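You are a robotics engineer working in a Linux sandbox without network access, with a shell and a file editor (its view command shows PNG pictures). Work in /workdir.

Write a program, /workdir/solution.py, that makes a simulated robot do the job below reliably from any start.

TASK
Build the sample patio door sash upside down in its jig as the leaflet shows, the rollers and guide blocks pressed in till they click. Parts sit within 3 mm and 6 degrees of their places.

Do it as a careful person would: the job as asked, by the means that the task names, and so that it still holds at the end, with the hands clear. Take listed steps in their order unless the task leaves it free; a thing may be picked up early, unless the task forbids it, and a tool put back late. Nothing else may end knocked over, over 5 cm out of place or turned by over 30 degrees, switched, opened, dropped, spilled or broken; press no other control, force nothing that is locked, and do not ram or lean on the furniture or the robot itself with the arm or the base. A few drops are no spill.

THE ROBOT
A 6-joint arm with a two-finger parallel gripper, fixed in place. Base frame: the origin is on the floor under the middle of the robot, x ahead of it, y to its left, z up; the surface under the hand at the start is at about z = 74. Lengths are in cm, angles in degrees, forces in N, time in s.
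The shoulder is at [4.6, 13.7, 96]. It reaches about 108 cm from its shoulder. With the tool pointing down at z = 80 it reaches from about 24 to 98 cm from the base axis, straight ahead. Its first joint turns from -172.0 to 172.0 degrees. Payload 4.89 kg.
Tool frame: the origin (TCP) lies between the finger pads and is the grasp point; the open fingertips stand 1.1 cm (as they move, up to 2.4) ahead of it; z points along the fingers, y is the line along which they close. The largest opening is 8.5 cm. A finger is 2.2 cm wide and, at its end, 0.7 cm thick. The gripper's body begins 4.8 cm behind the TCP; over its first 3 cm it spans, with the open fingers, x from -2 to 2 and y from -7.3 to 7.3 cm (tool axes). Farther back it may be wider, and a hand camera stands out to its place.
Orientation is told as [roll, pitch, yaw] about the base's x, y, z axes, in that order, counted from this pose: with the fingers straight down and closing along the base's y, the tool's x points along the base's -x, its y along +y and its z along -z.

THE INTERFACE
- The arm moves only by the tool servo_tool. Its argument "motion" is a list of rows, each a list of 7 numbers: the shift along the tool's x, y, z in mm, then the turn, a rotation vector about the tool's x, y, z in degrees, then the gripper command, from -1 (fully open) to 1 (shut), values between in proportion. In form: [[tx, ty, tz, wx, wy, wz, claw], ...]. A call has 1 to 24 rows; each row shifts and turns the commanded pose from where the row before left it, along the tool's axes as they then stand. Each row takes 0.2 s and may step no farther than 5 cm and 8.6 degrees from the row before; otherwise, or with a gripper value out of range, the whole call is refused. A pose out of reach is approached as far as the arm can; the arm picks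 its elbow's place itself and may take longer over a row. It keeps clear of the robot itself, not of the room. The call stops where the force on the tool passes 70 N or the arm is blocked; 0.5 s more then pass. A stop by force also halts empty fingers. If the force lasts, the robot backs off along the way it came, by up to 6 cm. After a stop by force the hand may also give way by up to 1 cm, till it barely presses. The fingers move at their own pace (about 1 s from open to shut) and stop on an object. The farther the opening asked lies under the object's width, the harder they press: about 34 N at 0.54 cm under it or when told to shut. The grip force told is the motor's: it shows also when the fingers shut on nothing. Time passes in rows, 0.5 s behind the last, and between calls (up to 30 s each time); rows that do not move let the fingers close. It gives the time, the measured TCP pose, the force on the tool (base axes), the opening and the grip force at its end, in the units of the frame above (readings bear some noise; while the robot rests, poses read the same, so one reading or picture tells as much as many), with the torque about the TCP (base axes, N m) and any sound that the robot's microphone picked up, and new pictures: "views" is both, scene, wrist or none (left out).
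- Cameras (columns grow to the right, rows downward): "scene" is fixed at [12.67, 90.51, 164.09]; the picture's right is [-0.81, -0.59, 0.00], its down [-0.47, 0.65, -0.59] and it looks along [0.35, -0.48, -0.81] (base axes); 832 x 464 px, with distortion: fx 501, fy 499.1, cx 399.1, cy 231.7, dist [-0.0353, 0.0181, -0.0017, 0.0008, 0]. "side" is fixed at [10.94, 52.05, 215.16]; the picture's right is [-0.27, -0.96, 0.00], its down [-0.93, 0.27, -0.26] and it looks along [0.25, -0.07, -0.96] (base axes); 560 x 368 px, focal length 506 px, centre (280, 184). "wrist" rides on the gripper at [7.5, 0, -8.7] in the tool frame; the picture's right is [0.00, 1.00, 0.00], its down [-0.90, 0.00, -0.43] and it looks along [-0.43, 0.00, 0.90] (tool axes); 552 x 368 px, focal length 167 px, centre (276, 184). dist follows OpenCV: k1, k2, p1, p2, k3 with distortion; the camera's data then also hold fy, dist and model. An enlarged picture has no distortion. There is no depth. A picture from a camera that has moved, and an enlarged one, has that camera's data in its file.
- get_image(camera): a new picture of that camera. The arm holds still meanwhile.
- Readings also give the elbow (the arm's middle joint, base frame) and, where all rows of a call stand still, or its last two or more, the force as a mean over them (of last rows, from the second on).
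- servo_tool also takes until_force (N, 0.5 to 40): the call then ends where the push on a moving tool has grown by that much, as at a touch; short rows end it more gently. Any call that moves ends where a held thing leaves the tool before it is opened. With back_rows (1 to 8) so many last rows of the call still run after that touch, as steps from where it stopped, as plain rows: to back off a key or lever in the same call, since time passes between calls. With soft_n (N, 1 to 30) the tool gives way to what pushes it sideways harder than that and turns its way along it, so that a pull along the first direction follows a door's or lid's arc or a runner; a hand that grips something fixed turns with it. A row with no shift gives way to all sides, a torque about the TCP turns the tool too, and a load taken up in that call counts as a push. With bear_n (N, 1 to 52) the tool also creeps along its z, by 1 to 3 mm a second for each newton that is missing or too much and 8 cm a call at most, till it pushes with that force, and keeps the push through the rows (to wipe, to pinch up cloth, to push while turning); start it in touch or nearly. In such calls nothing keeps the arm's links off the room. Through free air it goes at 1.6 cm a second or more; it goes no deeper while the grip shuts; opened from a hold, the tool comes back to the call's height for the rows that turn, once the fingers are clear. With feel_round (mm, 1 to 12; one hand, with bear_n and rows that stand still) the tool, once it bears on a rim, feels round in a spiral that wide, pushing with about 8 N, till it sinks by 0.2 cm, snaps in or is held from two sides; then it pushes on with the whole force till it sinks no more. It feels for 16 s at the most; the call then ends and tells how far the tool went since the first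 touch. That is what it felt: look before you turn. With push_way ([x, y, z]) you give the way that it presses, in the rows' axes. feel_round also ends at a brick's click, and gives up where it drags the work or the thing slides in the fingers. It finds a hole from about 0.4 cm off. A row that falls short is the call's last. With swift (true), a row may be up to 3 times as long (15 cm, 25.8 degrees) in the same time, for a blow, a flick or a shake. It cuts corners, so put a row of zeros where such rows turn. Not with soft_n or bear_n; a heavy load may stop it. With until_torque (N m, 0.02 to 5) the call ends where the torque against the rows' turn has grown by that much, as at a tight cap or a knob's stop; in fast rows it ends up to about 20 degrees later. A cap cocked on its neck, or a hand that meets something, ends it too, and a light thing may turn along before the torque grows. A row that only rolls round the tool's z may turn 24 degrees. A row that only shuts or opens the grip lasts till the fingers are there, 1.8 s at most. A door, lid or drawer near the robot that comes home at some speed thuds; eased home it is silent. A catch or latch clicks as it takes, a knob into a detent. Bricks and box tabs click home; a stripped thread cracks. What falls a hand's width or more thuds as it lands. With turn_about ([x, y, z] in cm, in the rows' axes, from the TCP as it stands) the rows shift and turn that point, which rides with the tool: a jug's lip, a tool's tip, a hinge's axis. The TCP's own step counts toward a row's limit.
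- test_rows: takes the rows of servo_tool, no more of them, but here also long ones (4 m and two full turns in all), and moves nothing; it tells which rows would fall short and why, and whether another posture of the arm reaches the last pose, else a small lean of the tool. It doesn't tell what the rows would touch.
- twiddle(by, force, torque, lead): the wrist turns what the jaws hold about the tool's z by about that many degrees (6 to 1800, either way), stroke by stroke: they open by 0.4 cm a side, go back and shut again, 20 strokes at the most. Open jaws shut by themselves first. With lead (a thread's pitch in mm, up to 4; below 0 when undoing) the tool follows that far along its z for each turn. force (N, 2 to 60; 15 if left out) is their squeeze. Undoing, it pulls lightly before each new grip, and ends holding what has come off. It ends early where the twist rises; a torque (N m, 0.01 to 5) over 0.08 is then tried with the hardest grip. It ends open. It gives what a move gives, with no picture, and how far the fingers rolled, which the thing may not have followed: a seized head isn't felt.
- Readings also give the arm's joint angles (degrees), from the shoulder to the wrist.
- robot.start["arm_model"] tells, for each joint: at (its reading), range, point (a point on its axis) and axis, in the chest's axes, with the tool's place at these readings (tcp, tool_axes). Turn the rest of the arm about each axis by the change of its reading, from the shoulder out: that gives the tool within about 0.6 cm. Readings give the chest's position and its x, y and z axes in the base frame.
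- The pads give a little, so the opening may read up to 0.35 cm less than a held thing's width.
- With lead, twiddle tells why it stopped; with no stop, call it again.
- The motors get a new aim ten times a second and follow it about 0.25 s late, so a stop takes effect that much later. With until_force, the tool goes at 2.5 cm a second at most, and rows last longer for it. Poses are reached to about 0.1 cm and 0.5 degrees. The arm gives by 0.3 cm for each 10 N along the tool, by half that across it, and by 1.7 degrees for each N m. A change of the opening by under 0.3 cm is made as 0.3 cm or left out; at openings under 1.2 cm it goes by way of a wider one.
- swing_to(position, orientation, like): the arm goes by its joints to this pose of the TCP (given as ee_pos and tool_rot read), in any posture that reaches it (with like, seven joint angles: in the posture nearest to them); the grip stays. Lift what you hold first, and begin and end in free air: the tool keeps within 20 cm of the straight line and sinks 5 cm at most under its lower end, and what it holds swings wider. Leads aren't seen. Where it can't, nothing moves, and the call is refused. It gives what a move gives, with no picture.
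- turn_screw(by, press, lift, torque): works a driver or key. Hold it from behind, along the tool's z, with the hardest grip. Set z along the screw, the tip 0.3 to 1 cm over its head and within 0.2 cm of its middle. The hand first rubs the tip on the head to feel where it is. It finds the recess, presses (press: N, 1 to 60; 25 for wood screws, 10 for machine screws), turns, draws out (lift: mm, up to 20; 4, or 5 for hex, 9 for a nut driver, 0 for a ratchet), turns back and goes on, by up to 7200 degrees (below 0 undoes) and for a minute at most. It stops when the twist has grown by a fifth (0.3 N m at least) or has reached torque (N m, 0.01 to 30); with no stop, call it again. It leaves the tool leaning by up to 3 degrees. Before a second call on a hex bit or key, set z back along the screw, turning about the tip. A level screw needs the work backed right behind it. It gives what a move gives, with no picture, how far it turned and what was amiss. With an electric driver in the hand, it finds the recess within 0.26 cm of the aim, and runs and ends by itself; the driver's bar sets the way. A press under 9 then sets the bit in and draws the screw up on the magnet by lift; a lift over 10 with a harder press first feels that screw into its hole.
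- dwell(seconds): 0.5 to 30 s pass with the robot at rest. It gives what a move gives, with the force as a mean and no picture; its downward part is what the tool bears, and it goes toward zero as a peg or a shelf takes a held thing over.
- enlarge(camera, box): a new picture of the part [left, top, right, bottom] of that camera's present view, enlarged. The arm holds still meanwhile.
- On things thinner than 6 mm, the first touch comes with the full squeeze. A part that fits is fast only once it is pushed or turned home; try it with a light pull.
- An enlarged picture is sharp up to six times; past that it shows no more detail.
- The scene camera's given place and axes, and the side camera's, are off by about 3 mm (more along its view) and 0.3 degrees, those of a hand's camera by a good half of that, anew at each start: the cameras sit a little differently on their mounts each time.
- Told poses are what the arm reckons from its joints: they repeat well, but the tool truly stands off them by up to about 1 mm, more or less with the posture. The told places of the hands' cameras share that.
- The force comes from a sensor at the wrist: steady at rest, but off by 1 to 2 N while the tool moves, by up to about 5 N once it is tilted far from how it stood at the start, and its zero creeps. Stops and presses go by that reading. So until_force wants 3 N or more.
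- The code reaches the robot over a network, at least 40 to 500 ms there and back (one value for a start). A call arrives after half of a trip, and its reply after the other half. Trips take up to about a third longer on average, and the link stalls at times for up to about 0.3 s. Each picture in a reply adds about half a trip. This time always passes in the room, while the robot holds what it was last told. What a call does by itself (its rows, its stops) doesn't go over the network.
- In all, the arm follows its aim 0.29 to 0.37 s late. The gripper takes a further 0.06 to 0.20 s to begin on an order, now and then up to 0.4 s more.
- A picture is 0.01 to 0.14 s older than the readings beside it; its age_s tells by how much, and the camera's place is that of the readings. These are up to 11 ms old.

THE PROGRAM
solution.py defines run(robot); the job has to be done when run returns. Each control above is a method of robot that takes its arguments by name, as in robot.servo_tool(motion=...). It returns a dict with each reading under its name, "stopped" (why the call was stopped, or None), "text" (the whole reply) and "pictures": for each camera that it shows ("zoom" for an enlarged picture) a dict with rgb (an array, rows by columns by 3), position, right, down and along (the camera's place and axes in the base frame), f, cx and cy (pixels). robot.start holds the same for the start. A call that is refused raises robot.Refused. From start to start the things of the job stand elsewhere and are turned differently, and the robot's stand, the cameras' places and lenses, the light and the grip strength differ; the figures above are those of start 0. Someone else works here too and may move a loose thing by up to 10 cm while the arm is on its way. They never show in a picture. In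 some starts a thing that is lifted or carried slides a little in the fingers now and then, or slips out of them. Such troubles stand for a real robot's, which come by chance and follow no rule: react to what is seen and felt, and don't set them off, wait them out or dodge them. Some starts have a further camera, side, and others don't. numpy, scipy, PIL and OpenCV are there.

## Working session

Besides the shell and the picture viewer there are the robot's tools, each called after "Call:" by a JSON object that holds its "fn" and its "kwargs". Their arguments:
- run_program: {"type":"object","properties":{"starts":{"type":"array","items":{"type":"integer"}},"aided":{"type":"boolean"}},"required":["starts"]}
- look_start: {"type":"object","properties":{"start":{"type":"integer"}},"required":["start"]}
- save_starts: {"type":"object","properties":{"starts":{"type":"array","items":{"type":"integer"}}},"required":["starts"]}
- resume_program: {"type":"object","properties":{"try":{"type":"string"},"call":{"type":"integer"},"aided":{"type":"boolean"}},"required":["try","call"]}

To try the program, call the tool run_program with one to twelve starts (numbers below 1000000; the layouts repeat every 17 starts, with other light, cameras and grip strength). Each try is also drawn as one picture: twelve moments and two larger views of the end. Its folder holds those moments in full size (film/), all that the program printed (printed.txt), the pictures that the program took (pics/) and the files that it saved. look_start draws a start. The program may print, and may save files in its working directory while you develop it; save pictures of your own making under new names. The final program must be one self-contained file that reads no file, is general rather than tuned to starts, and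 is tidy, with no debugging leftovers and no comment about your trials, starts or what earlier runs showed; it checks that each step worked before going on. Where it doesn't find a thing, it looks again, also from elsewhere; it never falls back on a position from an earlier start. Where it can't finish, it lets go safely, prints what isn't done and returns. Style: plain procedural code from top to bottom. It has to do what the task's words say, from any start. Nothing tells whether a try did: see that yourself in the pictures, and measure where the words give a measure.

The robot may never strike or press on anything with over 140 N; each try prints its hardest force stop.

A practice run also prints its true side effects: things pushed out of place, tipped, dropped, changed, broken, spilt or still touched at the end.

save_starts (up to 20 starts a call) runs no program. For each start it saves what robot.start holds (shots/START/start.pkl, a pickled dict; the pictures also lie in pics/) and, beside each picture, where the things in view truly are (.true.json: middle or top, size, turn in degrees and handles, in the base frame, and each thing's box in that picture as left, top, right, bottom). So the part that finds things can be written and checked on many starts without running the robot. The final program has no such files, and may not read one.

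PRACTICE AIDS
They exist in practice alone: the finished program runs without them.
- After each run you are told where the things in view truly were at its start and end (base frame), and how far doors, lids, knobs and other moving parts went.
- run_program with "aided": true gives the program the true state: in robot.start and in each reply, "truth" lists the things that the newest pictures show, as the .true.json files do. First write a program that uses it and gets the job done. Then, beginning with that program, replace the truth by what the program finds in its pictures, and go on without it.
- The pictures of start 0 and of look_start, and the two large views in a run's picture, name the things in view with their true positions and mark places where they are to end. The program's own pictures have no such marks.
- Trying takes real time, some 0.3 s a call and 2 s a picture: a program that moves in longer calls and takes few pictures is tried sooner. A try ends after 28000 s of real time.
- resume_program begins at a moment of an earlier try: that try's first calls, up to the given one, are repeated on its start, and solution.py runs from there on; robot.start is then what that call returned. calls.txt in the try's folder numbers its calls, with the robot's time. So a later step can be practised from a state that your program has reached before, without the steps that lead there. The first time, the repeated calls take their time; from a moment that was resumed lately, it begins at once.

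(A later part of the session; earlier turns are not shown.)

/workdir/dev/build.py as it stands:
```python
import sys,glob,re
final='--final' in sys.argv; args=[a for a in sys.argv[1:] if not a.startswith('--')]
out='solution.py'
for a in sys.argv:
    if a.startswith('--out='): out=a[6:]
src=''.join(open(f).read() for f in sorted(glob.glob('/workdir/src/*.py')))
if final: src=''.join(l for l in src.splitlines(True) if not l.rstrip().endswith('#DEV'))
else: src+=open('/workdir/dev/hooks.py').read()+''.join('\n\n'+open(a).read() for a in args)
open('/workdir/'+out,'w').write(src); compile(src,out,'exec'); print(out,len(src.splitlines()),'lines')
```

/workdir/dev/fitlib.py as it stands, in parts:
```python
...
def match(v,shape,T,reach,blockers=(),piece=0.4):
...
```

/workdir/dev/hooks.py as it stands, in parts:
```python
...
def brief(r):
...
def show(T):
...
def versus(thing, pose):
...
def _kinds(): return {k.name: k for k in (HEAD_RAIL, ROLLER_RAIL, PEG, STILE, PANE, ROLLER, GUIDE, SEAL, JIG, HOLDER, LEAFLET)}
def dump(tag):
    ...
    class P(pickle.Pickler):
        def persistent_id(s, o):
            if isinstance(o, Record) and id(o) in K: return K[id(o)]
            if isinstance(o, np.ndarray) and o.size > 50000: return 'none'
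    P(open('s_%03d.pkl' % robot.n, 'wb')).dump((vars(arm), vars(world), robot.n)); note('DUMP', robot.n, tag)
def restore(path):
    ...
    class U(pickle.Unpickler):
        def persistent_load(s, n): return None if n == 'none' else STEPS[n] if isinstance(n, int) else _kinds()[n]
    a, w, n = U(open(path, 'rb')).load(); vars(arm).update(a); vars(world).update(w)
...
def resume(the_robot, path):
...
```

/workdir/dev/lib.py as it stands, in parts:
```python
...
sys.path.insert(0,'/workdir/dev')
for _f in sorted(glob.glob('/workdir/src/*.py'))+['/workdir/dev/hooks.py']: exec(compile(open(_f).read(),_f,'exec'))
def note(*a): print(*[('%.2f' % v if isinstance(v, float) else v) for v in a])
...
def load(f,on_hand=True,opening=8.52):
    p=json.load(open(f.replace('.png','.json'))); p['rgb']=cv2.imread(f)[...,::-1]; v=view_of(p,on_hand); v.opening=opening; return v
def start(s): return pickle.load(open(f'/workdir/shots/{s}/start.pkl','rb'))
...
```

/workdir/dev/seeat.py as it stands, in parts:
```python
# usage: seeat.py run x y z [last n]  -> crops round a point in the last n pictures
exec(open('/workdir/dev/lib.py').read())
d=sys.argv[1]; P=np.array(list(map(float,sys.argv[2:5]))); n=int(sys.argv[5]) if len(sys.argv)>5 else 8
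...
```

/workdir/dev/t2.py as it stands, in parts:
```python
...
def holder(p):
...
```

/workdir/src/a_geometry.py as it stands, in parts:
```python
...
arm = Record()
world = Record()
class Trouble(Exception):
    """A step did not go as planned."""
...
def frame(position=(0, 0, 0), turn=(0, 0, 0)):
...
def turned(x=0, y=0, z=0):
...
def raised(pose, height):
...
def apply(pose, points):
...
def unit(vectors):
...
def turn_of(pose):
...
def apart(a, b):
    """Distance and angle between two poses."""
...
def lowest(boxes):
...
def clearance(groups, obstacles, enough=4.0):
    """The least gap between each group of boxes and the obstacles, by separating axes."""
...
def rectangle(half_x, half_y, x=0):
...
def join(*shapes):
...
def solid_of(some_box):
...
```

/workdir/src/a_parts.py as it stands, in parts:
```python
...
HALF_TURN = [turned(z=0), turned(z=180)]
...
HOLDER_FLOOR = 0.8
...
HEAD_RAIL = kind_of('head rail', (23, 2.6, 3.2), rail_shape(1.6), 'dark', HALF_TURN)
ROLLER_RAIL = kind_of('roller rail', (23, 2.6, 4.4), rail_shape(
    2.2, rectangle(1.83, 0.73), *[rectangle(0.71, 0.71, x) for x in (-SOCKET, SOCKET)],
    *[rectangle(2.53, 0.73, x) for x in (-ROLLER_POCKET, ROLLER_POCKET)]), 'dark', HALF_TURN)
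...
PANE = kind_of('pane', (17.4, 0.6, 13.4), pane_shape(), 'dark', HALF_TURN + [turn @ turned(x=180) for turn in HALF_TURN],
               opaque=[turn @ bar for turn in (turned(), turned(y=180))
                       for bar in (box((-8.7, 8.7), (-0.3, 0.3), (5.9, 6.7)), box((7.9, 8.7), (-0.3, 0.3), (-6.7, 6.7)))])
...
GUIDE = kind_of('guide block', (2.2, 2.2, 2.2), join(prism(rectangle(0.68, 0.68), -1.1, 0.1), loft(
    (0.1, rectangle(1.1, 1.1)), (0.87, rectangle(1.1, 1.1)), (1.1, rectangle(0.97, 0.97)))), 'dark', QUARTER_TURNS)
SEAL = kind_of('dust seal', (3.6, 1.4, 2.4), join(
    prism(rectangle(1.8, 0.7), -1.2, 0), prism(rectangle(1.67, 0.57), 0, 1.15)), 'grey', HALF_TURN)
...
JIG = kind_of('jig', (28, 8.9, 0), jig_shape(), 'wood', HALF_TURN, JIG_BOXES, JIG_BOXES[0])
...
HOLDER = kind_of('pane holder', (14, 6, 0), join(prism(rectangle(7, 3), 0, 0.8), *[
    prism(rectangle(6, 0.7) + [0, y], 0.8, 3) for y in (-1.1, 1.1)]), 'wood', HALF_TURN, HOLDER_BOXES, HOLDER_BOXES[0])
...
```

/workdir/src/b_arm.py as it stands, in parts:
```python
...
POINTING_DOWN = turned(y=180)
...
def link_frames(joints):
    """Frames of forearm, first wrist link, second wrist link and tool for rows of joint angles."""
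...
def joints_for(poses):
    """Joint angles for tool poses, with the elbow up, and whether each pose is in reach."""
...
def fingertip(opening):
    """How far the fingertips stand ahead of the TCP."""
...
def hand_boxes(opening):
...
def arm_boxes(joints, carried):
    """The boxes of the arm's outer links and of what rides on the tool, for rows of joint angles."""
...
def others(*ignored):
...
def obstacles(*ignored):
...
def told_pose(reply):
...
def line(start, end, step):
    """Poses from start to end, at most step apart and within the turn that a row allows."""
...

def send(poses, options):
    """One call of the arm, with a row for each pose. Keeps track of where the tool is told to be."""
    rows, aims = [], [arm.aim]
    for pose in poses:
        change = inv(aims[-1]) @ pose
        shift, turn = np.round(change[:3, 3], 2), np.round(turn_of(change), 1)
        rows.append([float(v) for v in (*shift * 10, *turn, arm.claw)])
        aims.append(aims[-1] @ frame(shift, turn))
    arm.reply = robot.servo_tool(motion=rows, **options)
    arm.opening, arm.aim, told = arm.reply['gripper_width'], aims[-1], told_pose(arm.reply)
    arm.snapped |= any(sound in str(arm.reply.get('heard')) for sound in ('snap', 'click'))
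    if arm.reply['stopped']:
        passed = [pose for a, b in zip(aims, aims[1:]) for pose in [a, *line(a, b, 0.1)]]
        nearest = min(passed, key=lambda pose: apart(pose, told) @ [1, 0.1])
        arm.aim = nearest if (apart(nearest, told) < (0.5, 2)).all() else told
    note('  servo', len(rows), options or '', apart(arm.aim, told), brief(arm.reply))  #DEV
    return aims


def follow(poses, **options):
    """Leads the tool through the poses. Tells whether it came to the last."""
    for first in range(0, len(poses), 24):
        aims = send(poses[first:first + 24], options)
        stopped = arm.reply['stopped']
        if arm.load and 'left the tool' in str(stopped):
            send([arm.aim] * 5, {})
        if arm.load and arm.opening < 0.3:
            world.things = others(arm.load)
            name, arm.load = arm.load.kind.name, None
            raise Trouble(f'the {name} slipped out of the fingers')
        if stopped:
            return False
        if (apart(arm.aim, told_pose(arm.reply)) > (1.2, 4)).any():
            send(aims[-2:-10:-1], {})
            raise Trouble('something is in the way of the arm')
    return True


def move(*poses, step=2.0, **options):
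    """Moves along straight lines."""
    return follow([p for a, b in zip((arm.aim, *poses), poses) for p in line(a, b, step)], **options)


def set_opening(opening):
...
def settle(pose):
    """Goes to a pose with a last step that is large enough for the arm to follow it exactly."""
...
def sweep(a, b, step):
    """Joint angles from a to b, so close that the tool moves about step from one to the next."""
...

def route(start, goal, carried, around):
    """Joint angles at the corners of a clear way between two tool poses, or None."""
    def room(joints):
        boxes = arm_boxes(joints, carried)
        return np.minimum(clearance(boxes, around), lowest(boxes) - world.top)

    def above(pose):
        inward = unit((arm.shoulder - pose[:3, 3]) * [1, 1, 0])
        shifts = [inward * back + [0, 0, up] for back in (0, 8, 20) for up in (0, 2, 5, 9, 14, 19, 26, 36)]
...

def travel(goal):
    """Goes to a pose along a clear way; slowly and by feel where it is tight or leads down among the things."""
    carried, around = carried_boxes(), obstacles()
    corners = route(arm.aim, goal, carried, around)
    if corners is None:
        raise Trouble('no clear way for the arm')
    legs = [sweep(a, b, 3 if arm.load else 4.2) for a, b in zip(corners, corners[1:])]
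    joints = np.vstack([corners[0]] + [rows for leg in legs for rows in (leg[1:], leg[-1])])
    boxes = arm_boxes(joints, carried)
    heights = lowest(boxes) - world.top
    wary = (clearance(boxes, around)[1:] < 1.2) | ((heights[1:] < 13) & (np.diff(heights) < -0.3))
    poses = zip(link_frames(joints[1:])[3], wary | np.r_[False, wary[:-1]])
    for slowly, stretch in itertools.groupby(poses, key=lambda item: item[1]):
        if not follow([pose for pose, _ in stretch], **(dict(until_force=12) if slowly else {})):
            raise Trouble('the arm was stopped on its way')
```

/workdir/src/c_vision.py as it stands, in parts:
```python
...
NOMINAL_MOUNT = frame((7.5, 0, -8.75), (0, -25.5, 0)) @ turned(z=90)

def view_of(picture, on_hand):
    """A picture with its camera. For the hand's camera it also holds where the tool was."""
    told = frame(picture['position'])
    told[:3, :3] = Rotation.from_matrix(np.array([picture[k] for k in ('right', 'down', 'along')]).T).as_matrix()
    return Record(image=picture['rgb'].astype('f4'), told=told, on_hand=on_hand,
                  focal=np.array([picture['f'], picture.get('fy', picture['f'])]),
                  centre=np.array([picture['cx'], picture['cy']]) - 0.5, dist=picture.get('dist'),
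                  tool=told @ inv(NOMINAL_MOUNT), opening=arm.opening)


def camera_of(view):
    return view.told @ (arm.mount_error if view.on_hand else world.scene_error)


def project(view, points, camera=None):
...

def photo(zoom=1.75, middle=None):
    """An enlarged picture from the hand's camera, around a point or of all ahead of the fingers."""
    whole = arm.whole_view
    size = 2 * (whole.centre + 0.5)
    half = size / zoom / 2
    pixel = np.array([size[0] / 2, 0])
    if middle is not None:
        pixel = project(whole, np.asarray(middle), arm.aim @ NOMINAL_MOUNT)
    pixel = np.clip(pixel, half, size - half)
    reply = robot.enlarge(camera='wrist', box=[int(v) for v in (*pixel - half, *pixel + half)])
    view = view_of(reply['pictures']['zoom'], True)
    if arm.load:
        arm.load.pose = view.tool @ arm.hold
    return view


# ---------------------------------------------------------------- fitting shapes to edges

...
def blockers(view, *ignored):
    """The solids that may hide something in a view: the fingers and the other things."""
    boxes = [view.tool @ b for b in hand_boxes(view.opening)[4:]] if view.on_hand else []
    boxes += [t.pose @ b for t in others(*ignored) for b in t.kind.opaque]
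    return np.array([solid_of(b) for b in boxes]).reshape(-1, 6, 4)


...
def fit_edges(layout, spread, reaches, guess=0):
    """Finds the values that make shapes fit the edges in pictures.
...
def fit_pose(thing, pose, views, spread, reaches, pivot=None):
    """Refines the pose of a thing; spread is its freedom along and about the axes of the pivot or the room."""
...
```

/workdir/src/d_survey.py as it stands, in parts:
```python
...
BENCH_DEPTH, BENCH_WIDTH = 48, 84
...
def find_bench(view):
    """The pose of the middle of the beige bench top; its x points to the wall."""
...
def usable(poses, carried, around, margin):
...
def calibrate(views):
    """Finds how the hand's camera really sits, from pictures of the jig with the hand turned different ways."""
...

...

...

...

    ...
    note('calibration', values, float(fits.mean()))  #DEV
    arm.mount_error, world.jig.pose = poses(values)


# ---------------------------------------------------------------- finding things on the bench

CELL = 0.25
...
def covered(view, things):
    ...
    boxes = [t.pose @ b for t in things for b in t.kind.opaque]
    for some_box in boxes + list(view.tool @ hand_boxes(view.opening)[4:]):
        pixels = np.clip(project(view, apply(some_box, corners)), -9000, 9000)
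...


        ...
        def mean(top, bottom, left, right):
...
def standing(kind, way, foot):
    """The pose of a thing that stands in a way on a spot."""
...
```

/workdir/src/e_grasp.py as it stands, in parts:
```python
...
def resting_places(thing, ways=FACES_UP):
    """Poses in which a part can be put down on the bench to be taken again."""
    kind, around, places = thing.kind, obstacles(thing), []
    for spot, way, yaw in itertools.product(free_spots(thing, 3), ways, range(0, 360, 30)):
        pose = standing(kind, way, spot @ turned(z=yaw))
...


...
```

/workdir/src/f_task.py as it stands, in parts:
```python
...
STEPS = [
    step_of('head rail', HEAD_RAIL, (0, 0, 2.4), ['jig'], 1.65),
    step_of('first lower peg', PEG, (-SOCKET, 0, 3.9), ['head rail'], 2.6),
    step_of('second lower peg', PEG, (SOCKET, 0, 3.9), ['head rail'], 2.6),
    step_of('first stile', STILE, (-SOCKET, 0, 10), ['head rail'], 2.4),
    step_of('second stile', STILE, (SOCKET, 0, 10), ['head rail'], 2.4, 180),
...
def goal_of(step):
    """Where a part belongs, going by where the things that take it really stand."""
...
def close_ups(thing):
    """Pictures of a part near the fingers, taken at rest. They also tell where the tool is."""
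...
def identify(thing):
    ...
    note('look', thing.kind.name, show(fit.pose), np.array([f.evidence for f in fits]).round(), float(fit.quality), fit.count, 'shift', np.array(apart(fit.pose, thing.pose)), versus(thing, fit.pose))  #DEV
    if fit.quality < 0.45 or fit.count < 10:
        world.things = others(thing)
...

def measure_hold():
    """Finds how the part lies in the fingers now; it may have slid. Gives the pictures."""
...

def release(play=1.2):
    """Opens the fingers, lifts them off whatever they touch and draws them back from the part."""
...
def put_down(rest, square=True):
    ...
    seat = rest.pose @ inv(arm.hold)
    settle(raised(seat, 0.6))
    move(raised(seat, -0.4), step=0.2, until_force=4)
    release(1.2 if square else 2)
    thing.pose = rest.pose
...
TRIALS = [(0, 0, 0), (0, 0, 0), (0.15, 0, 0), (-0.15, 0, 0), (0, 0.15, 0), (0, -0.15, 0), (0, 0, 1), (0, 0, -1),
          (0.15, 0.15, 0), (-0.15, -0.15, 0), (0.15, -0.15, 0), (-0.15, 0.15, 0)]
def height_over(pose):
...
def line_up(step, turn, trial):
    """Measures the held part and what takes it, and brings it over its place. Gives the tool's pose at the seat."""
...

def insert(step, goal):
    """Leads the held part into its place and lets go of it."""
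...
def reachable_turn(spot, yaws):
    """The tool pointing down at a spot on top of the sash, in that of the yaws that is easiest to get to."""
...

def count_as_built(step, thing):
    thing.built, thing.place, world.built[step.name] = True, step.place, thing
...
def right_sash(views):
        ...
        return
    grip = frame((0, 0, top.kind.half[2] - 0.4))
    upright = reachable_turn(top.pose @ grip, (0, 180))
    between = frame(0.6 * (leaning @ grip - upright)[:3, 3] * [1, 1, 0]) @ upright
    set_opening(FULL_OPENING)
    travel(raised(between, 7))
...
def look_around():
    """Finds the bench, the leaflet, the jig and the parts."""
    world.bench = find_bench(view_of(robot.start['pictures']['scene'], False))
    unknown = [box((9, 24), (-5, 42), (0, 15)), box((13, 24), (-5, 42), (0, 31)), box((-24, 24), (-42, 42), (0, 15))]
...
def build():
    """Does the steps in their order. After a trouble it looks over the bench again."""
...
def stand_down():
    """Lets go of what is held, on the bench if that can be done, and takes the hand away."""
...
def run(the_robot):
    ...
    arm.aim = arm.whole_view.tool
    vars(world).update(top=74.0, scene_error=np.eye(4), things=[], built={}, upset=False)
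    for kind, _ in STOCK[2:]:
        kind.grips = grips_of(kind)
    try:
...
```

View /tmp/a.png

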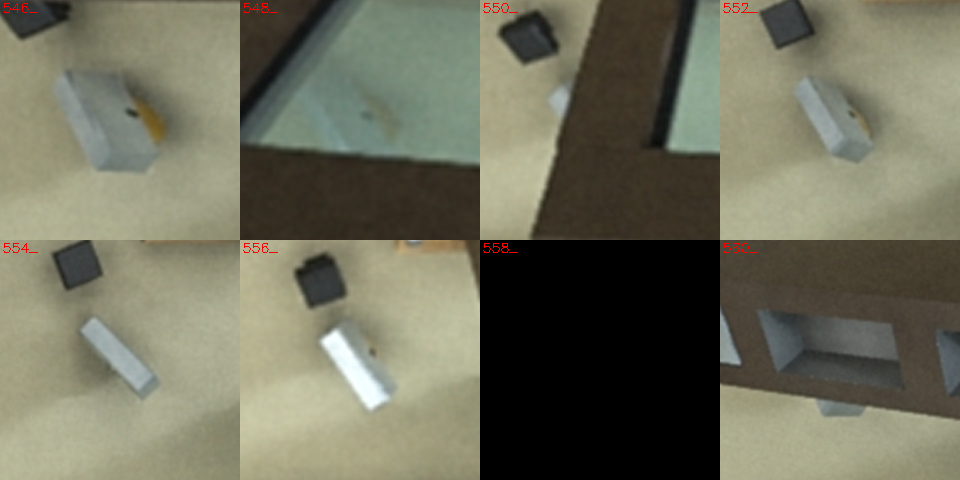

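```bash
cd /workdir && cp -r src /workdir/dev/src_028 && python3 - <<'E'
p='src/b_arm.py'; s=open(p).read()
a=s.index("def send(poses, options):"); b=s.index("def move(*poses")
s=s[:a]+'''def send(poses, options):
    """One call of the arm, with a row for each pose. Gives the poses that it passed, back from where it is now."""
    rows, aims = [], [arm.aim]
    for pose in poses:
        change = inv(aims[-1]) @ pose
        shift, turn = np.round(change[:3, 3], 2), np.round(turn_of(change), 1)
        rows.append([float(v) for v in (*shift * 10, *turn, arm.claw)])
        aims.append(aims[-1] @ frame(shift, turn))
    arm.reply = robot.servo_tool(motion=rows, **options)
    arm.opening, arm.aim, arm.told = arm.reply['gripper_width'], aims[-1], told_pose(arm.reply)
    arm.snapped |= any(sound in str(arm.reply.get('heard')) for sound in ('snap', 'click'))
    arm.stopped = arm.reply['stopped'] or ('out of reach' if 'out of reach' in arm.reply['text'] else '')
    if arm.stopped:
        passed = [pose for a, b in zip(aims, aims[1:]) for pose in [a, *line(a, b, 0.1)]]
        nearest = min(passed, key=lambda pose: apart(pose, arm.told) @ [1, 0.1])
        arm.aim = nearest if (apart(nearest, arm.told) < (0.5, 2)).all() else arm.told
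    note('  servo', len(rows), options or '', apart(arm.aim, arm.told), brief(arm.reply))  #DEV
    return aims[::-1]


def follow(poses, **options):
    """Leads the tool through the poses. Tells whether it came to the last."""
    for first in range(0, len(poses), 24):
        way_back = send(poses[first:first + 24], options)
        stopped = arm.stopped
        if arm.load and 'left the tool' in stopped:
            send([arm.aim] * 5, {})
        if arm.load and arm.opening < 0.3:
            world.things = others(arm.load)
            name, arm.load = arm.load.kind.name, None
            raise Trouble(f'the {name} slipped out of the fingers')
        if stopped == 'out of reach':
            raise Trouble('the place is out of reach')
        if stopped:
            return False
        if (apart(arm.aim, arm.told) > (1.2, 4)).any():
            nearest = np.argmin([apart(pose, arm.told) @ [1, 0.1] for pose in way_back])
            send(way_back[1:nearest + 2], {})
            raise Trouble('something is in the way of the arm')
    return True


'''+s[b:]
a=s.index("def route(start"); b=s.index("def travel(goal)")
s=s[:a]+'''def fall_risk(places):
    """How bad it is to lose a part at these places: the higher up and the nearer the bench's edge, the worse."""
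    x, y, height = np.moveaxis(apply(inv(world.bench), places), -1, 0)
    inside = np.minimum(x + BENCH_DEPTH / 2, BENCH_WIDTH / 2 - np.abs(y))
    return height / 8 * (1 + np.maximum(0.6 * height + 4 - inside, 0) / 3)


def route(start, goal, carried, around):
    """Joint angles at the corners of a clear way between two tool poses, or None. A load is kept low and over the bench."""
    def room(joints):
        boxes = arm_boxes(joints, carried)
        return np.minimum(clearance(boxes, around), lowest(boxes) - world.top)

    def above(pose):
        inward = unit((arm.shoulder - pose[:3, 3]) * [1, 1, 0])
        shifts = [inward * back + [0, 0, up] for back in (0, 8, 20) for up in (0, 2, 5, 9, 14, 19, 26, 36)]
        shifts += [inward * 3 + [0, side, up] for side in (-5, 5) for up in (3, 10, 22)]
        return [frame(shift) @ pose for shift in shifts]

    loaded = len(carried) > len(hand_boxes(0))
    poses = above(start) + above(goal)
    last = len(poses) // 2
    ways = [(0, a, a, b, last) for a in range(last) for b in range(last, 2 * last)]
    if loaded and goal[2, 3] > start[2, 3] + 10:
        for x, y in itertools.product((-11, 0, 11), (-24, -12, 0, 12, 24)):
            top = frame((x, y, 1.5)) @ goal
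            ways += [(0, a, len(poses) + k, len(poses), last) for k in (1, 2, 3, 4) for a in range(k + 1)]
            poses += [top] + [frame((top - start)[:3, 3] * [1, 1, 0] + [0, 0, up]) @ start for up in (2, 5, 9, 14)]
    nodes, reached = joints_for(poses)
    reached[[0, last]] = True
    places, free = link_frames(nodes)[3][:, :3, 3], room(nodes)
    known = {}

    def clear(a, b, margin):
        if (a, b) not in known:
            joints = sweep(nodes[a], nodes[b], 1.5)
            known[a, b] = room(joints), link_frames(joints)[3][:, :3, 3]
        gaps, spots = known[a, b]
        near_ends = [min(free[end], margin) - 0.3 + 0.15 * norm(spots - places[end], axis=1) for end in (0, last)]
        return (gaps >= np.minimum(margin, np.minimum(*near_ends))).all()

    ways = np.array(ways)[reached[ways].all(1)]
    passed = np.linspace(places[ways[:, :-1]], places[ways[:, 1:]], 5)
    costs = (norm(passed[-1] - passed[0], axis=-1) * (1 + loaded * fall_risk(passed).mean(0))).sum(1)
    for margin in (3.0, 1.5, 0.7, 0.15):
        for way in ways[costs.argsort()]:
            legs = [(a, b) for a, b in zip(way, way[1:]) if a != b]
            if all(clear(a, b, margin) for a, b in sorted(legs, key=lambda leg: leg not in known)):
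                return [nodes[0]] + [nodes[b] for _, b in legs]
    return None


'''+s[b:]
s=s.replace("reached[ways].all(1)]","reached[np.array(ways)].all(1)]")
open(p,'w').write(s)

p='src/c_vision.py'; s=open(p).read()
a=s.index("def view_of("); b=s.index("def camera_of(")
s=s[:a]+'''def view_of(picture, on_hand):
    """A picture with its camera, the tool's pose and the boxes of the robot that may show in it."""
    told = frame(picture['position'])
    told[:3, :3] = Rotation.from_matrix(np.array([picture[k] for k in ('right', 'down', 'along')]).T).as_matrix()
    tool, hand = told @ inv(NOMINAL_MOUNT) if on_hand else arm.aim, hand_boxes(arm.opening)
    return Record(image=picture['rgb'].astype('f4'), told=told, on_hand=on_hand, tool=tool,
                  focal=np.array([picture['f'], picture.get('fy', picture['f'])]),
                  centre=np.array([picture['cx'], picture['cy']]) - 0.5, dist=picture.get('dist'),
                  robot=tool @ hand[4:] if on_hand else arm_boxes(joints_for(tool)[0], hand)[0])


'''+s[b:]
a=s.index("def photo("); b=s.index("# ---------------------------------------------------------------- fitting shapes")
s=s[:a]+'''def enlarged(camera, whole, pixel, zoom):
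    size = np.array(whole.image.shape[1::-1])
    half = size / zoom / 2
    pixel = np.clip(pixel, half, size - half)
    reply = robot.enlarge(camera=camera, box=[int(v) for v in (*pixel - half, *pixel + half)])
    return view_of(reply['pictures']['zoom'], whole.on_hand)


def photo(zoom=1.75, middle=None):
    """An enlarged picture from the hand's camera, around a point or of all ahead of the fingers."""
    whole = arm.whole_view
    pixel = (whole.centre[0], 0) if middle is None else project(whole, np.asarray(middle), arm.aim @ NOMINAL_MOUNT)
    view = enlarged('wrist', whole, pixel, zoom)
    if arm.load:
        arm.load.pose = view.tool @ arm.hold
    return view


def scene_photo(middle, height):
    """An enlarged picture from the fixed camera that takes in a height around a point."""
    whole = world.whole_view
    zoom = len(whole.image) * norm(middle - whole.told[:3, 3]) / whole.focal[0] / height
    return enlarged('scene', whole, project(whole, middle), zoom)


'''+s[b:]
s=s.replace('''    """The solids that may hide something in a view: the fingers and the other things."""
    boxes = [view.tool @ b for b in hand_boxes(view.opening)[4:]] if view.on_hand else []
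    boxes += [t.pose @ b for t in others(*ignored) for b in t.kind.opaque]
    return np.array([solid_of(b) for b in boxes]).reshape(-1, 6, 4)
''','''    """The solids that may hide something in a view: the robot and the other things."""
    return np.array([solid_of(b) for b in [*view.robot, *(t.pose @ b for t in others(*ignored) for b in t.kind.opaque)]])
''')
open(p,'w').write(s)

p='src/d_survey.py'; s=open(p).read()
s=s.replace("for some_box in boxes + list(view.tool @ hand_boxes(view.opening)[4:]):","for some_box in [*boxes, *view.robot]:")
s=s.replace('''# ---------------------------------------------------------------- finding things on the bench
''','''def calibrate_scene(view, things):
    """Finds how the fixed camera really looks, from things whose places are known. Tells whether they fit."""
    solids = [blockers(view, thing) for thing in things]

    def error(values):
        return frame(values[:3], values[3:])

    def layout(values):
        return [(view, view.told @ error(values), thing.kind.shape, thing.pose, s) for thing, s in zip(things, solids)]

    tries = [fit_edges(layout, [0.1, 0.1, 0.15, 0.3, 0.3, 0.1], (0.5, 0.3, 0.2, 0.12), np.r_[0, 0, 0, x, y, 0])
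             for x, y in itertools.product((-0.5, -0.25, 0, 0.25, 0.5), repeat=2)]
    values, fits = max(tries, key=lambda fit: fit[1].mean())
    note('scene calibration', values, float(fits.mean()), len(fits))  #DEV
    world.scene_error = error(values)
    return fits.mean() > 0.4 and len(fits) > 60


# ---------------------------------------------------------------- finding things on the bench
''')
s=s.replace("    arm.mount_error, world.jig.pose = poses(values)\n\n\ndef calibrate_scene","    arm.mount_error, world.jig.pose = poses(values)\n\n\ndef calibrate_scene")
open(p,'w').write(s)

p='src/f_task.py'; s=open(p).read()
s=s.replace("world.bench = find_bench(view_of(robot.start['pictures']['scene'], False))","world.bench = find_bench(world.whole_view)")
s=s.replace("things=[], built={}, upset=False)\n","things=[], built={}, upset=False)\n    world.whole_view = view_of(robot.start['pictures']['scene'], False)\n")
open(p,'w').write(s)
p='dev/hooks.py'; s=open(p).read()
s=s.replace("""            if isinstance(o, np.ndarray) and o.size > 50000: return 'none'""","""            if isinstance(o, np.ndarray) and o.size > 50000: return 'z' + ' '.join(map(str, o.shape))""")
s=s.replace("return None if n == 'none' else STEPS[n] if isinstance(n, int) else _kinds()[n]","return STEPS[n] if isinstance(n, int) else np.zeros((368, 552, 3), 'f4') if n == 'none' else np.zeros(list(map(int, n[1:].split())), 'f4') if n[0] == 'z' else _kinds()[n]")
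open(p,'w').write(s)
p='dev/lib.py'; s=open(p).read()
s=s.replace("v=view_of(p,on_hand); v.opening=opening; return v","arm.opening=opening; return view_of(p,on_hand)")
open(p,'w').write(s)
E
grep DUMP runs/028_start49/o.txt | head -6; grep DUMP runs/028_start39/o.txt | sed -n 11,14p; cat dev/m_d.py; python3 - <<'E'
exec(open('/workdir/dev/lib.py').read())
for z in (97.9,100.2): print(joints_for(frame((73.6,57.1,z),(0,0,-90))@POINTING_DOWN))
print(joints_for(frame((73.0,57.13,99.8),(0,0,-90))@POINTING_DOWN))
print(start(0)['arm_model'])
E
```

```text
[19] DUMP 45 head rail
[20] DUMP 65 first lower peg
[22] DUMP 88 second lower peg
[24] DUMP 112 first stile
[26] DUMP 136 second stile
[31] DUMP 228 trouble
[35] DUMP 287 second roller
[37] DUMP 314 first guide block
[38] DUMP 342 trouble
[38] DUMP 344 trouble
def run(the_robot):
    global robot
    import pickle
    robot = Counted(the_robot)
    vars(arm).update(reply=robot.start, claw=-1.0, opening=FULL_OPENING, load=None, snapped=False, mount_error=np.eye(4), shoulder=np.array([6.0, 0, 96]))
    arm.whole_view = view_of(robot.start['pictures']['wrist'], True); arm.aim = arm.whole_view.tool
    w=pickle.load(open('/workdir/runs/016_start0/w.pkl','rb')); K=_kinds()
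    vars(world).update(top=74.0, scene_error=np.eye(4), built={}, bench=w['bench'], things=[Record(kind=K[n],pose=p,built=False) for n,p,q,m in w['things']])
    world.keep_out=keep_out_around(world.bench)
    for eye,yaw in (((77,15,104),90),((77,22,104),-90),((78,26,100),180),((78,26,100),0)):
        v=look_from(np.array(eye,float),np.array([79,55,80.]),yaw,1.8)
        print(v and show(v.tool))
(array([[ 31.51,  71.38,   0.  ,  71.38,  90.  , 121.51]]), array([False]))
(array([[ 31.51,  69.87,   0.  ,  69.87,  90.  , 121.51]]), array([False]))
(array([[ 31.73,  70.02,   0.  ,  70.02,  90.  , 121.73]]), array([False]))
{'at': [5.92, 8.27, 0.0, 93.03, 101.42, 90.17, 5.59], 'range': [[-170.0, 170.0], [-95.0, 112.0], [0.0, 0.0], [2.0, 164.0], [-66.0, 273.0], [-170.0, 170.0], [-175.0, 175.0]], 'point': [[6.0, 0.0, 0.0], [4.58, 13.73, 0.0], [4.58, 13.73, 0.0], [12.01, 1.33, 42.06], [50.24, 5.29, 34.38], [48.93, 17.92, 34.38], [58.91, 18.92, 24.4]], 'axis': [[0.0, 0.0, 1.0], [-0.1031, 0.9947, 0.0], [0.0, 0.0, 0.0], [-0.1031, 0.9947, 0.0], [0.1031, -0.9947, 0.0], [-0.9947, -0.1031, -0.0021], [0.0024, -0.0027, -1.0]], 'slides': [False, False, False, False, False, False, False], 'tcp': [58.94, 18.89, 10.19], 'tool_axes': [[-1.0, -0.0056, -0.0024], [-0.0056, 1.0, -0.0027], [0.0024, -0.0027, -1.0]]}
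```

```bash
cd /workdir && python3 - <<'E'
import glob,re,collections,numpy as np
for key in ('hold','look','placed'):
    D=collections.defaultdict(list)
    for f in glob.glob('runs/02[678]_*/o.txt'):
        for l in open(f):
            m=re.match(r'\[\d+\] %s ([a-z ]+) \[.*?\] \[.*?\] (?:\[.*?\] )?([\d.]+) (\d+) .*ERR \[(.*?)\]'%key,l)
            if m and not ('49' in f and 'pane' in l):
                D[re.sub('first |second |lower |upper ','',m[1])].append((float(m[2]),int(m[3]),np.linalg.norm(list(map(float,m[4].split())))))
    for k,v in D.items():
        v=np.array(v); print(key,k,len(v),'q',np.sort(v[:,0])[:4],np.median(v[:,0]),'n',v[:,1].min(),'err',np.sort(v[:,2])[-3:].round(2),np.median(v[:,2]).round(2))
E
grep -c ENTRY runs/028*/o.txt; grep -h 'ENTRY' runs/02[678]*/o.txt | grep -v '(0, 0, 0) 0\.[56]' | grep -v pane | cut -c1-100 | head -20
```

```text
hold head rail 13 q [0.67 0.68 0.7  0.7 ] 0.74 n 52.0 err [0.15 0.19 0.49] 0.12
hold corner peg 51 q [0.63 0.65 0.66 0.67] 0.84 n 47.0 err [0.41 0.44 0.47] 0.12
hold stile 24 q [0.75 0.77 0.77 0.77] 0.825 n 124.0 err [0.18 0.19 0.22] 0.11
hold pane 11 q [0.73 0.76 0.77 0.78] 0.81 n 33.0 err [0.29 0.3  0.71] 0.15
hold roller rail 40 q [0.7  0.71 0.74 0.76] 0.98 n 62.0 err [0.18 0.2  0.2 ] 0.11
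hold roller 63 q [0.4  0.43 0.62 0.65] 0.75 n 76.0 err [0.31 0.32 0.32] 0.24
hold guide block 13 q [0.52 0.55 0.56 0.6 ] 0.61 n 83.0 err [0.22 0.22 0.35] 0.11
hold dust seal 7 q [0.57 0.58 0.58 0.67] 0.67 n 77.0 err [0.32 0.32 0.32] 0.24
look head rail 15 q [0.61 0.66 0.66 0.72] 0.76 n 89.0 err [0.58 0.61 0.84] 0.14
look corner peg 51 q [0.57 0.64 0.66 0.66] 0.8 n 48.0 err [0.17 0.2  0.21] 0.11
look stile 26 q [0.72 0.79 0.8  0.81] 0.85 n 120.0 err [0.16 0.16 0.18] 0.1
look pane 11 q [0.91 0.91 0.92 0.94] 0.96 n 39.0 err [0.24 0.28 0.28] 0.17
look roller rail 74 q [0.23 0.69 0.69 0.73] 0.92 n 75.0 err [0.14 0.14 9.3 ] 0.08
look roller 42 q [0.37 0.54 0.59 0.6 ] 0.715 n 81.0 err [0.18 0.19 0.2 ] 0.14
look guide block 15 q [0.47 0.53 0.55 0.56] 0.6 n 81.0 err [0.17 0.19 0.2 ] 0.1
look dust seal 9 q [0.55 0.56 0.57 0.6 ] 0.61 n 100.0 err [0.11 0.14 0.22] 0.05
placed head rail 12 q [0.74 0.74 0.76 0.77] 0.775 n 128.0 err [0.14 0.14 0.2 ] 0.1
placed peg 46 q [0.65 0.74 0.74 0.75] 0.845 n 48.0 err [0.23 0.24 0.26] 0.15
placed stile 24 q [0.73 0.73 0.8  0.8 ] 0.84 n 134.0 err [0.16 0.18 0.19] 0.12
placed pane 11 q [0.57 0.61 0.63 0.7 ] 0.75 n 39.0 err [0.3  0.52 1.03] 0.15
placed roller rail 10 q [0.76 0.8  0.81 0.82] 0.84 n 129.0 err [0.12 0.15 0.16] 0.09
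placed roller 19 q [0.1  0.12 0.17 0.23] 0.77 n 16.0 err [3.   3.08 3.15] 0.14
placed guide block 13 q [0.38 0.4  0.42 0.48] 0.58 n 72.0 err [0.24 0.3  0.57] 0.15
placed dust seal 5 q [0.58 0.58 0.6  0.69] 0.6 n 84.0 err [0.65 0.88 0.9 ] 0.65
runs/028_start34/o.txt:10
runs/028_start39/o.txt:14
runs/028_start42/o.txt:14
runs/028_start45/o.txt:14
runs/028_start47/o.txt:14
runs/028_start49/o.txt:17
[39] ENTRY second upper peg (0, 0, 0) -0.25
[40] ENTRY second upper peg (0, 0, 0) 0.39
[41] ENTRY second upper peg (0.15, 0, 0) 0.24
[42] ENTRY second upper peg (-0.15, 0, 0) -0.23
[43] ENTRY second upper peg (0, 0.15, 0) 0.57
[92] ENTRY first roller (0, 0, 0) -1.34
[94] ENTRY first roller (0, 0, 0) -1.29
[95] ENTRY first roller (0.15, 0, 0) -1.30
[97] ENTRY first roller (-0.15, 0, 0) -1.44
[99] ENTRY first roller (0, 0.15, 0) -1.43
[100] ENTRY first roller (0, -0.15, 0) -1.51
[102] ENTRY first roller (0, 0, 1) -1.47
[104] ENTRY first roller (0, 0, -1) -1.47
[105] ENTRY first roller (0.15, 0.15, 0) -1.41
[107] ENTRY first roller (-0.15, -0.15, 0) -1.48
[108] ENTRY first roller (0.15, -0.15, 0) -1.47
[110] ENTRY first roller (-0.15, 0.15, 0) -1.47
[118] ENTRY first roller (0, 0, 0) -1.46
[119] ENTRY first roller (0, 0, 0) -1.47
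[121] ENTRY first roller (0.15, 0, 0) -1.35
```

```bash
cd /workdir && python3 - <<'E'
p='src/f_task.py'; s=open(p).read()
a=s.index("def measure_hold():"); b=s.index("def release(")
s=s[:a]+'''def face_view(pane):
    """A picture of the held pane from the fixed camera, in a list, since the hand's camera sees it edge on."""
    base = min((t for t in world.things if t.kind in (JIG, HOLDER)), key=lambda t: apart(t.pose, pane.pose)[0])
    view = scene_photo((pane.pose + base.pose)[:3, 3] / 2 + [0, 0, 2], 38)
    return [view] if calibrate_scene(view, [t for t in others(pane) if apart(t.pose, base.pose)[0] < 16]) else []


def fit_held(views, reaches=(0.4, 0.25, 0.12, 0.08, 0.05)):
    """Fits the held part to pictures. It may have slid or turned between the pads."""
    load, pivot = arm.load, arm.aim @ frame(arm.contact)

    def fit_from(x, z, angle):
        pose = pivot @ frame((x, 0, z), (0, angle, 0)) @ inv(pivot) @ load.pose
        return fit_pose(load, pose, views, (0.2, 0.04, 0.15, 0.1, 2, 0.3), reaches, pivot)

    fit = fit_from(0, 0, 0)
    for angles, gain in (((-12, -5, 0, 5, 12), 0.06), (range(-90, 91, 6), 0.15)):
        slid = max(itertools.starmap(fit_from, itertools.product((-0.5, 0, 0.5), (-0.3, 0.3, 0.9), angles)),
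                   key=lambda fit: fit.quality * (fit.count > 12))
        note('  alt', float(fit.quality), float(slid.quality), np.array(apart(fit.pose, slid.pose)), versus(load, slid.pose))  #DEV
        fit = slid if slid.quality > fit.quality + gain else fit
        if fit.quality > 0.5:
            break
    change = inv(pivot) @ fit.pose @ inv(load.pose) @ pivot  #DEV
    note('hold', load.kind.name, change[:3, 3], turn_of(change), float(fit.quality), fit.count, versus(load, fit.pose))  #DEV
    return fit


def measure_hold():
    """Finds how the part lies in the fingers now. Gives the pictures from the hand's camera."""
    load = arm.load
    load.pose = arm.aim @ arm.hold
    views = close_ups(load)
    if load.kind is PANE:
        faces = face_view(load)
        load.pose = fit_held(views + faces).pose if faces else load.pose
    else:
        load.pose = fit_held(views).pose
    arm.hold = inv(arm.aim) @ load.pose
    return views


'''+s[b:]
s=s.replace("if fit.quality < 0.45 or fit.count < 10:","if fit.quality < (0.36 if thing.kind in (GUIDE, SEAL) else 0.45) or fit.count < 10:")
a=s.index("def insert(step, goal):"); b=s.index("def count_as_built(")
s=s[:a]+'''def enter(step, seat):
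    """Lowers the held part into the mouth of its place. Tells whether it went in."""
    move(raised(seat, step.depth - 0.6), step=0.125, until_force=5)
    note('ENTRY', step.name, step.depth - height_over(seat))  #DEV
    if step.kind is not PANE or height_over(seat) > step.depth - 0.35:
        return height_over(seat) < step.depth - 0.35
    # A pane that catches by a corner turns between the pads before the wrist feels it.
    move(raised(seat, step.depth - 1.8), step=0.25, until_force=5)
    arm.load.pose = arm.aim @ arm.hold
    faces = face_view(arm.load)
    return not faces or apart(fit_held(faces).pose, arm.load.pose)[1] < 3


def insert(step, goal):
    """Leads the held part into its place and lets go of it."""
    travel(raised(goal.pose, goal.rise) @ inv(arm.hold))
    for trial in TRIALS:
        seat = line_up(step, goal.turn, trial)
        if enter(step, seat):
            move(raised(seat, goal.short or -0.2), step=0.5 if step.depth > 5 else 0.25, until_force=10)
            note('MISS', height_over(seat), 'short', goal.short)  #DEV
            if height_over(seat) < max(min(1.2, step.depth - 0.7), goal.short + 0.25):
                release()
                return
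        move(raised(seat, step.depth + 1.2), step=0.75)
    raise Trouble(f'the {step.name} would not go in')


def hand_over(spot, yaws):
    """The tool with its shut fingertips on a spot on top of the sash, in the yaw and lean that are easiest to get to."""
    axis = unit(np.cross(spot[:3, 3] - arm.shoulder, [0, 0, 1]))
    leans = np.repeat([0, 5, 10, 15], len(yaws))
    tools = np.array([frame(turn=axis * lean) @ spot @ turned(z=yaw) @ POINTING_DOWN for lean, yaw in zip(leans, itertools.cycle(yaws))])
    for tool in tools:
        corners = np.c_[rectangle(1.1, 0.7), np.zeros(4)] @ tool[:3, :3].T
        touching = corners[corners[:, 2] < corners[:, 2].min() + 0.04].mean(0)
        tool[:3, 3] = spot[:3, 3] - fingertip(0) * tool[:3, 2] - touching * [0.7, 0.7, 1]
    swing = np.abs(joints_for(tools)[0] - joints_for(arm.aim)[0]).max(1)
    good = joints_for(tools)[1] & usable(raised(tools, 3.5), hand_boxes(0), obstacles(), 0.3)
    return tools[(swing + 40 * leans + 2000 * ~good).argmin()]


def press(step, thing):
    """Pushes a part home with the shut fingertips, and feels whether it is at its seat."""
    rail = step.kind in (HEAD_RAIL, ROLLER_RAIL)
    set_opening(0)
    for x in (-8.6, 8.6) if rail else (0,):
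        top = hand_over(goal_of(step) @ frame((x, 0, step.kind.half[2])), (90, -90) if rail else (0, 180))
        above = raised(top, max(thing.pose[2, 3] - goal_of(step)[2, 3], 0) + 2)
        travel(above)
        settle(above)
        move(raised(top, -0.6), step=0.2, until_force=7)
        note('PRESS', step.name, 7, height_over(top), show(top))  #DEV
        for force in (20, 32, 40) if step.clicks and -0.4 < height_over(top) < 0.5 else ():
            if not arm.snapped:
                move(raised(top, -2), step=0.15, until_force=force)
                note('PRESS', step.name, force, height_over(top), arm.snapped)  #DEV
        height = height_over(top)
        move(raised(top, max(height, 0) + 2.5))
    if not -0.3 < height < 0.22:
        raise Trouble(f'the {step.name} is not at its seat')
    thing.pose = goal_of(step)


'''+s[b:]
s=s.replace("""    grip = frame((0, 0, top.kind.half[2] - 0.4))
    upright = reachable_turn(top.pose @ grip, (0, 180))
    between = frame(0.6 * (leaning @ grip - upright)[:3, 3] * [1, 1, 0]) @ upright
""","""    grip = frame((0, 0, top.kind.half[2]))
    upright = raised(hand_over(top.pose @ grip, (0, 180)), -2.8)
    between = frame(0.6 * ((leaning - top.pose) @ grip)[:3, 3] * [1, 1, 0]) @ upright
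""")
s=s.replace("""        if step.kind is PANE:
    """,'''    ''') if False else s
open(p,'w').write(s)

p='src/e_grasp.py'; s=open(p).read()
s=s.replace('''    """Poses in which a part can be put down on the bench to be taken again."""
    kind, around, places = thing.kind, obstacles(thing), []
''','''    """Poses in which a part can be put down to be taken again: on the bench, or for the pane in its holder."""
    kind, around, places = thing.kind, obstacles(thing), []
    if kind is PANE:
        return [Record(pose=standing(kind, turned(y=90 * k), raised(t.pose, HOLDER_FLOOR) @ turn), rise=4, cost=3 + k % 2, final=False)
                for t in world.things if t.kind is HOLDER for k in range(4) for turn in HALF_TURN]
''')
open(p,'w').write(s)
p='src/f_task.py'; s=open(p).read()
s=s.replace("""    settle(raised(seat, 0.6))
    move(raised(seat, -0.4), step=0.2, until_force=4)
""","""    settle(raised(seat, rest.rise - 0.9))
    move(raised(seat, -0.4), step=0.2, until_force=4)
""")
open(p,'w').write(s)
E
cat > dev/m_res.py <<'E'
def run(the_robot):
    import glob, pickle
    here = np.array(the_robot.start['ee_pos'])
    for path in RESUME:
        resume(the_robot, path)
        if norm(arm.aim[:3, 3] - here) < 0.5: break
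    else: raise SystemExit('no dump fits')
    if not hasattr(world, 'whole_view'):
        world.whole_view = view_of(robot.get_image(camera='scene')['pictures']['scene'], False)
    try:
        body()
    except (Trouble, robot.Refused) as trouble:
        print('Stopped:', trouble)
    stand_down()
    print('left', [step.name for step in STEPS if step.name not in world.built])
E
cat > /tmp/m.py <<'E'
RESUME=['/workdir/runs/028_start49/s_136.pkl','/workdir/runs/028_start39/s_314.pkl']
def body():
    if 'pane' not in world.built: del STEPS[7:]
    build()
E
python3 dev/build.py dev/m_res.py /tmp/m.py; sed -n 1,3p runs/028_start49/calls.txt | cut -c1-150; python3 dev/t6.py 8 0 5
```

```text
solution.py 1751 lines
1 3.5 s servo_tool
2 3.8 s enlarge
3 6.4 s servo_tool
0 first roller  16.5 L 0 90 w 5.0  14s | second roller  22.2 L 0 0 w 5.0 REST skew 0 6s
5 dust seal  10.0 L 0 0 w 3.34 REST skew 0 4s
```

Call:
{"fn": "resume_program", "kwargs": {"try": "028_start49", "call": 136, "aided": true}}

```text
start 49: the program ran to its end; ended at 371 s after 45 calls; force stops 0; side effects: none; picture: runs/029_start49/film.png
truly, at the start (base frame, cm): head rail middle [64.6, 53.3, 75.6], turned -86.0 degrees; corner peg middle [67.5, 36.8, 76.5], turned -174.0 degrees; corner peg middle [70.7, 62.5, 76.5], turned 157.0 degrees; corner peg middle [72.9, 71.9, 76.5], turned 4.0 degrees; corner peg middle [69.8, 44.6, 76.5], turned 144.0 degrees; sash stile middle [98.7, 2.3, 80.0], turned -154.0 degrees; sash stile middle [69.1, 28.3, 80.0], turned -130.0 degrees; acrylic pane middle [83.1, 61.0, 81.5], turned -98.0 degrees; roller rail middle [63.6, 24.1, 76.2], turned -91.0 degrees; dust seal middle [90.9, 28.3, 75.2], turned -1.0 degrees; sash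 roller middle [69.1, 9.2, 74.7], turned -102.0 degrees; guide block middle [68.8, -0.1, 75.1], turned -17.0 degrees; sash roller middle [91.7, 8.4, 74.7], turned -79.0 degrees; guide block middle [71.2, 16.5, 75.1], turned -34.0 degrees; track brush middle [83.7, -20.3, 78.3], turned -90.0 degrees; oil bottle middle [87.0, -14.3, 78.9], turned -90.0 degrees
truly, at the end (base frame, cm): head rail middle [78.5, 32.6, 76.4], turned -90.0 degrees; corner peg middle [78.5, 22.7, 89.9], turned 90.0 degrees; corner peg middle [78.6, 42.5, 77.9], turned 180.0 degrees; corner peg middle [72.9, 71.9, 76.5], turned 4.0 degrees; corner peg middle [78.5, 22.7, 77.9], turned 90.0 degrees; sash stile middle [78.6, 42.5, 84.0], turned -90.0 degrees; sash stile middle [78.6, 22.7, 84.0], turned 90.0 degrees; acrylic pane middle [78.6, 32.6, 83.9], turned -90.0 degrees; roller rail middle [63.6, 24.1, 76.2], turned -91.0 degrees; dust seal middle [90.9, 28.3, 75.2], turned -1.0 degrees; sash roller middle [69.1, 9.2, 74.7], turned -102.0 degrees; guide block middle [68.8, -0.1, 75.1], turned -17.0 degrees; sash roller middle [91.7, 8.4, 74.7], turned -79.0 degrees; guide block middle [71.2, 16.5, 75.1], turned -34.0 degrees; leaflet middle [97.9, 52.5, 88.7], turned -90.0 degrees; oil bottle middle [87.0, -14.3, 78.9], turned -90.0 degrees
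left []
```

```bash
cd /workdir && sed -n 1,45p runs/029_start49/o.txt | grep -v servo | cut -c1-170; python3 - <<'E'
import glob,json,cv2,numpy as np,os
fs=[f for f in sorted(glob.glob('runs/029_start49/pics/*zoom.png')) if json.load(open(f.replace('.png','.json')))['position'][2]>135]
print(fs); cv2.imwrite('/tmp/a.png',cv2.resize(np.hstack([cv2.imread(f) for f in fs[:2]]),None,fx=.7,fy=.7,interpolation=cv2.INTER_AREA))
E
```

```text
[2] DUMP 137 head rail
[2] DUMP 137 first lower peg
[2] DUMP 137 second lower peg
[2] DUMP 137 first stile
[2] DUMP 137 second stile
[2] STEP pane pane 3.28 pick [82.83 60.54 87.69] [176.9 -29.9  83.3] place [78.65 31.99 90.1 ] [180. -30.  90.] 0.60 0.00 True
[2] look pane [83.26 61.26 81.5 ] [-2.7  0.  82.1] [27.] 0.92 43 shift [0.16 0.28] ERR [ 0.16  0.26 -0.  ] yaw 82.1/-98.0 tilt 2.7/2
[4] scene calibration [ 0.02  0.02  0.25 -0.44  0.15  0.12] 0.80 735
[5]   alt 0.73 0.74 [0.03 0.08] ERR [ 0.12 -0.06 -0.09] yaw 90.7/-89.0 tilt 0.3/0
[5] hold pane [-0.25  0.04 -0.12] [-0.01  0.02 -0.23] 0.73 241 ERR [ 0.11 -0.05 -0.06] yaw 90.7/-89.0 tilt 0.2/0
[5] base stile [0. 0. 0.] 0.00 0.00 1 ERR [0.06 0.04 0.  ] yaw 90.0/90.0 tilt 0.0/0
[5] base stile [0.02 0.01 0.  ] 0.00 0.95 29 ERR [0.07 0.09 0.  ] yaw -89.8/-90.0 tilt 0.0/0
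[5] ENTRY pane 0.60
[8] scene calibration [-0.02  0.04  0.2  -0.43  0.16  0.14] 0.79 726
[8]   alt 0.71 0.72 [0.22 0.1 ] ERR [ 0.16 -0.03 -0.1 ] yaw 90.1/-90.0 tilt 0.1/0
[8] hold pane [ 0.11  0.03 -0.03] [-0.04 -0.   -0.16] 0.71 186 ERR [0.1  0.09 0.08] yaw 90.1/-90.0 tilt 0.1/0
[8] MISS -0.06 short 0
[8] placed pane [-0.01  0.01  0.09] [-0.17  0.03 -0.03] 0.82 41 ERR [0.05 0.02 0.1 ] yaw 89.9/-90.0 tilt 0.2/0
[8] DUMP 159 pane
[9] STEP first upper peg corner peg 3.44 pick [67.56 36.88 79.69] [-180.    -0.  -173.8] place [78.66 22.74 93.09] [180.   0.  90.] 1.60 0.00 True
[9] look corner peg [67.6  36.93 76.5 ] [ 0.   0.  95.9] [41.] 0.78 84 shift [0.06 0.29] ERR [0.1  0.13 0.  ] yaw 95.9/-174.0 tilt 0.0/0
['runs/029_start49/pics/181_zoom.png', 'runs/029_start49/pics/186_zoom.png']
```

View /tmp/a.png

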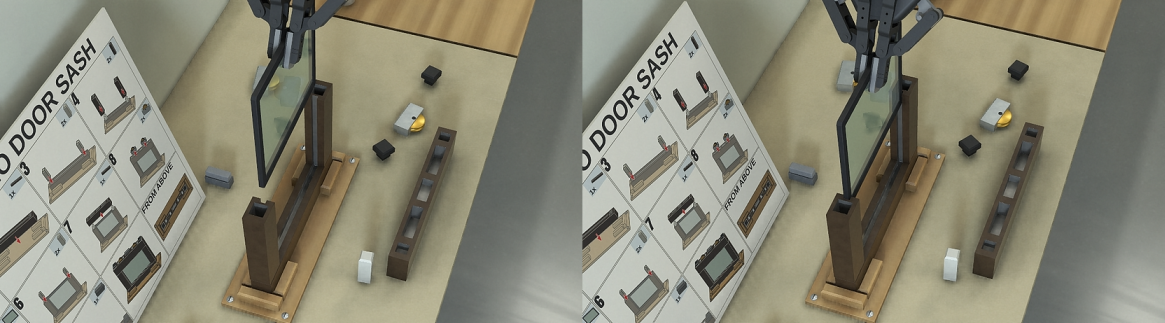

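Call:
{"fn": "resume_program", "kwargs": {"try": "028_start39", "call": 314, "aided": true}}

```text
start 39: the program ran to its end; ended at 885 s after 95 calls; force stops 0; side effects: none; picture: runs/030_start39/film.png
truly, at the start (base frame, cm): head rail middle [61.8, 73.2, 75.6], turned -101.0 degrees; corner peg middle [55.5, 82.4, 76.5], turned 109.0 degrees; corner peg middle [81.6, 46.6, 76.5], turned -62.0 degrees; corner peg middle [65.9, 47.6, 76.5], turned 75.0 degrees; corner peg middle [69.5, 73.8, 76.5], turned 47.0 degrees; sash stile middle [89.2, 27.3, 80.0], turned 130.0 degrees; sash stile middle [77.2, 28.9, 80.0], turned 128.0 degrees; acrylic pane middle [78.9, 72.7, 81.5], turned -115.0 degrees; roller rail middle [60.5, 44.8, 76.2], turned -96.0 degrees; dust seal middle [81.8, 39.4, 75.2], turned -156.0 degrees; sash roller middle [68.0, 13.0, 74.7], turned 34.0 degrees; guide block middle [66.2, 21.9, 75.1], turned -43.0 degrees; sash roller middle [59.2, 26.3, 74.7], turned 113.0 degrees; guide block middle [73.8, 20.9, 75.1], turned 26.0 degrees; track brush middle [78.7, -5.3, 78.3], turned -90.0 degrees; oil bottle middle [82.0, 0.7, 78.9], turned -90.0 degrees
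truly, at the end (base frame, cm): head rail middle [73.5, 47.6, 76.4], turned -90.0 degrees; corner peg middle [73.6, 57.5, 89.9], turned 90.0 degrees; corner peg middle [73.5, 37.7, 77.9], turned -90.0 degrees; corner peg middle [73.5, 57.5, 77.9], turned 0.0 degrees; corner peg middle [73.6, 37.6, 89.9], turned 90.0 degrees; sash stile middle [73.5, 57.5, 84.0], turned -90.0 degrees; sash stile middle [73.5, 37.7, 84.0], turned 90.0 degrees; acrylic pane middle [73.6, 47.5, 83.9], turned -90.0 degrees; roller rail middle [73.6, 47.6, 92.2], turned -90.0 degrees; dust seal middle [73.5, 47.5, 94.4], turned 90.0 degrees; sash roller middle [73.6, 42.1, 93.9], turned 90.0 degrees; guide block middle [73.5, 57.5, 94.3], turned -90.0 degrees; sash roller middle [73.6, 53.1, 93.9], turned 90.0 degrees; guide block middle [73.6, 37.7, 94.3], turned 2.0 degrees; leaflet middle [93.1, 66.9, 88.7], turned -89.0 degrees; pane holder middle [79.1, 72.6, 75.5], turned -115.0 degrees
left []
```

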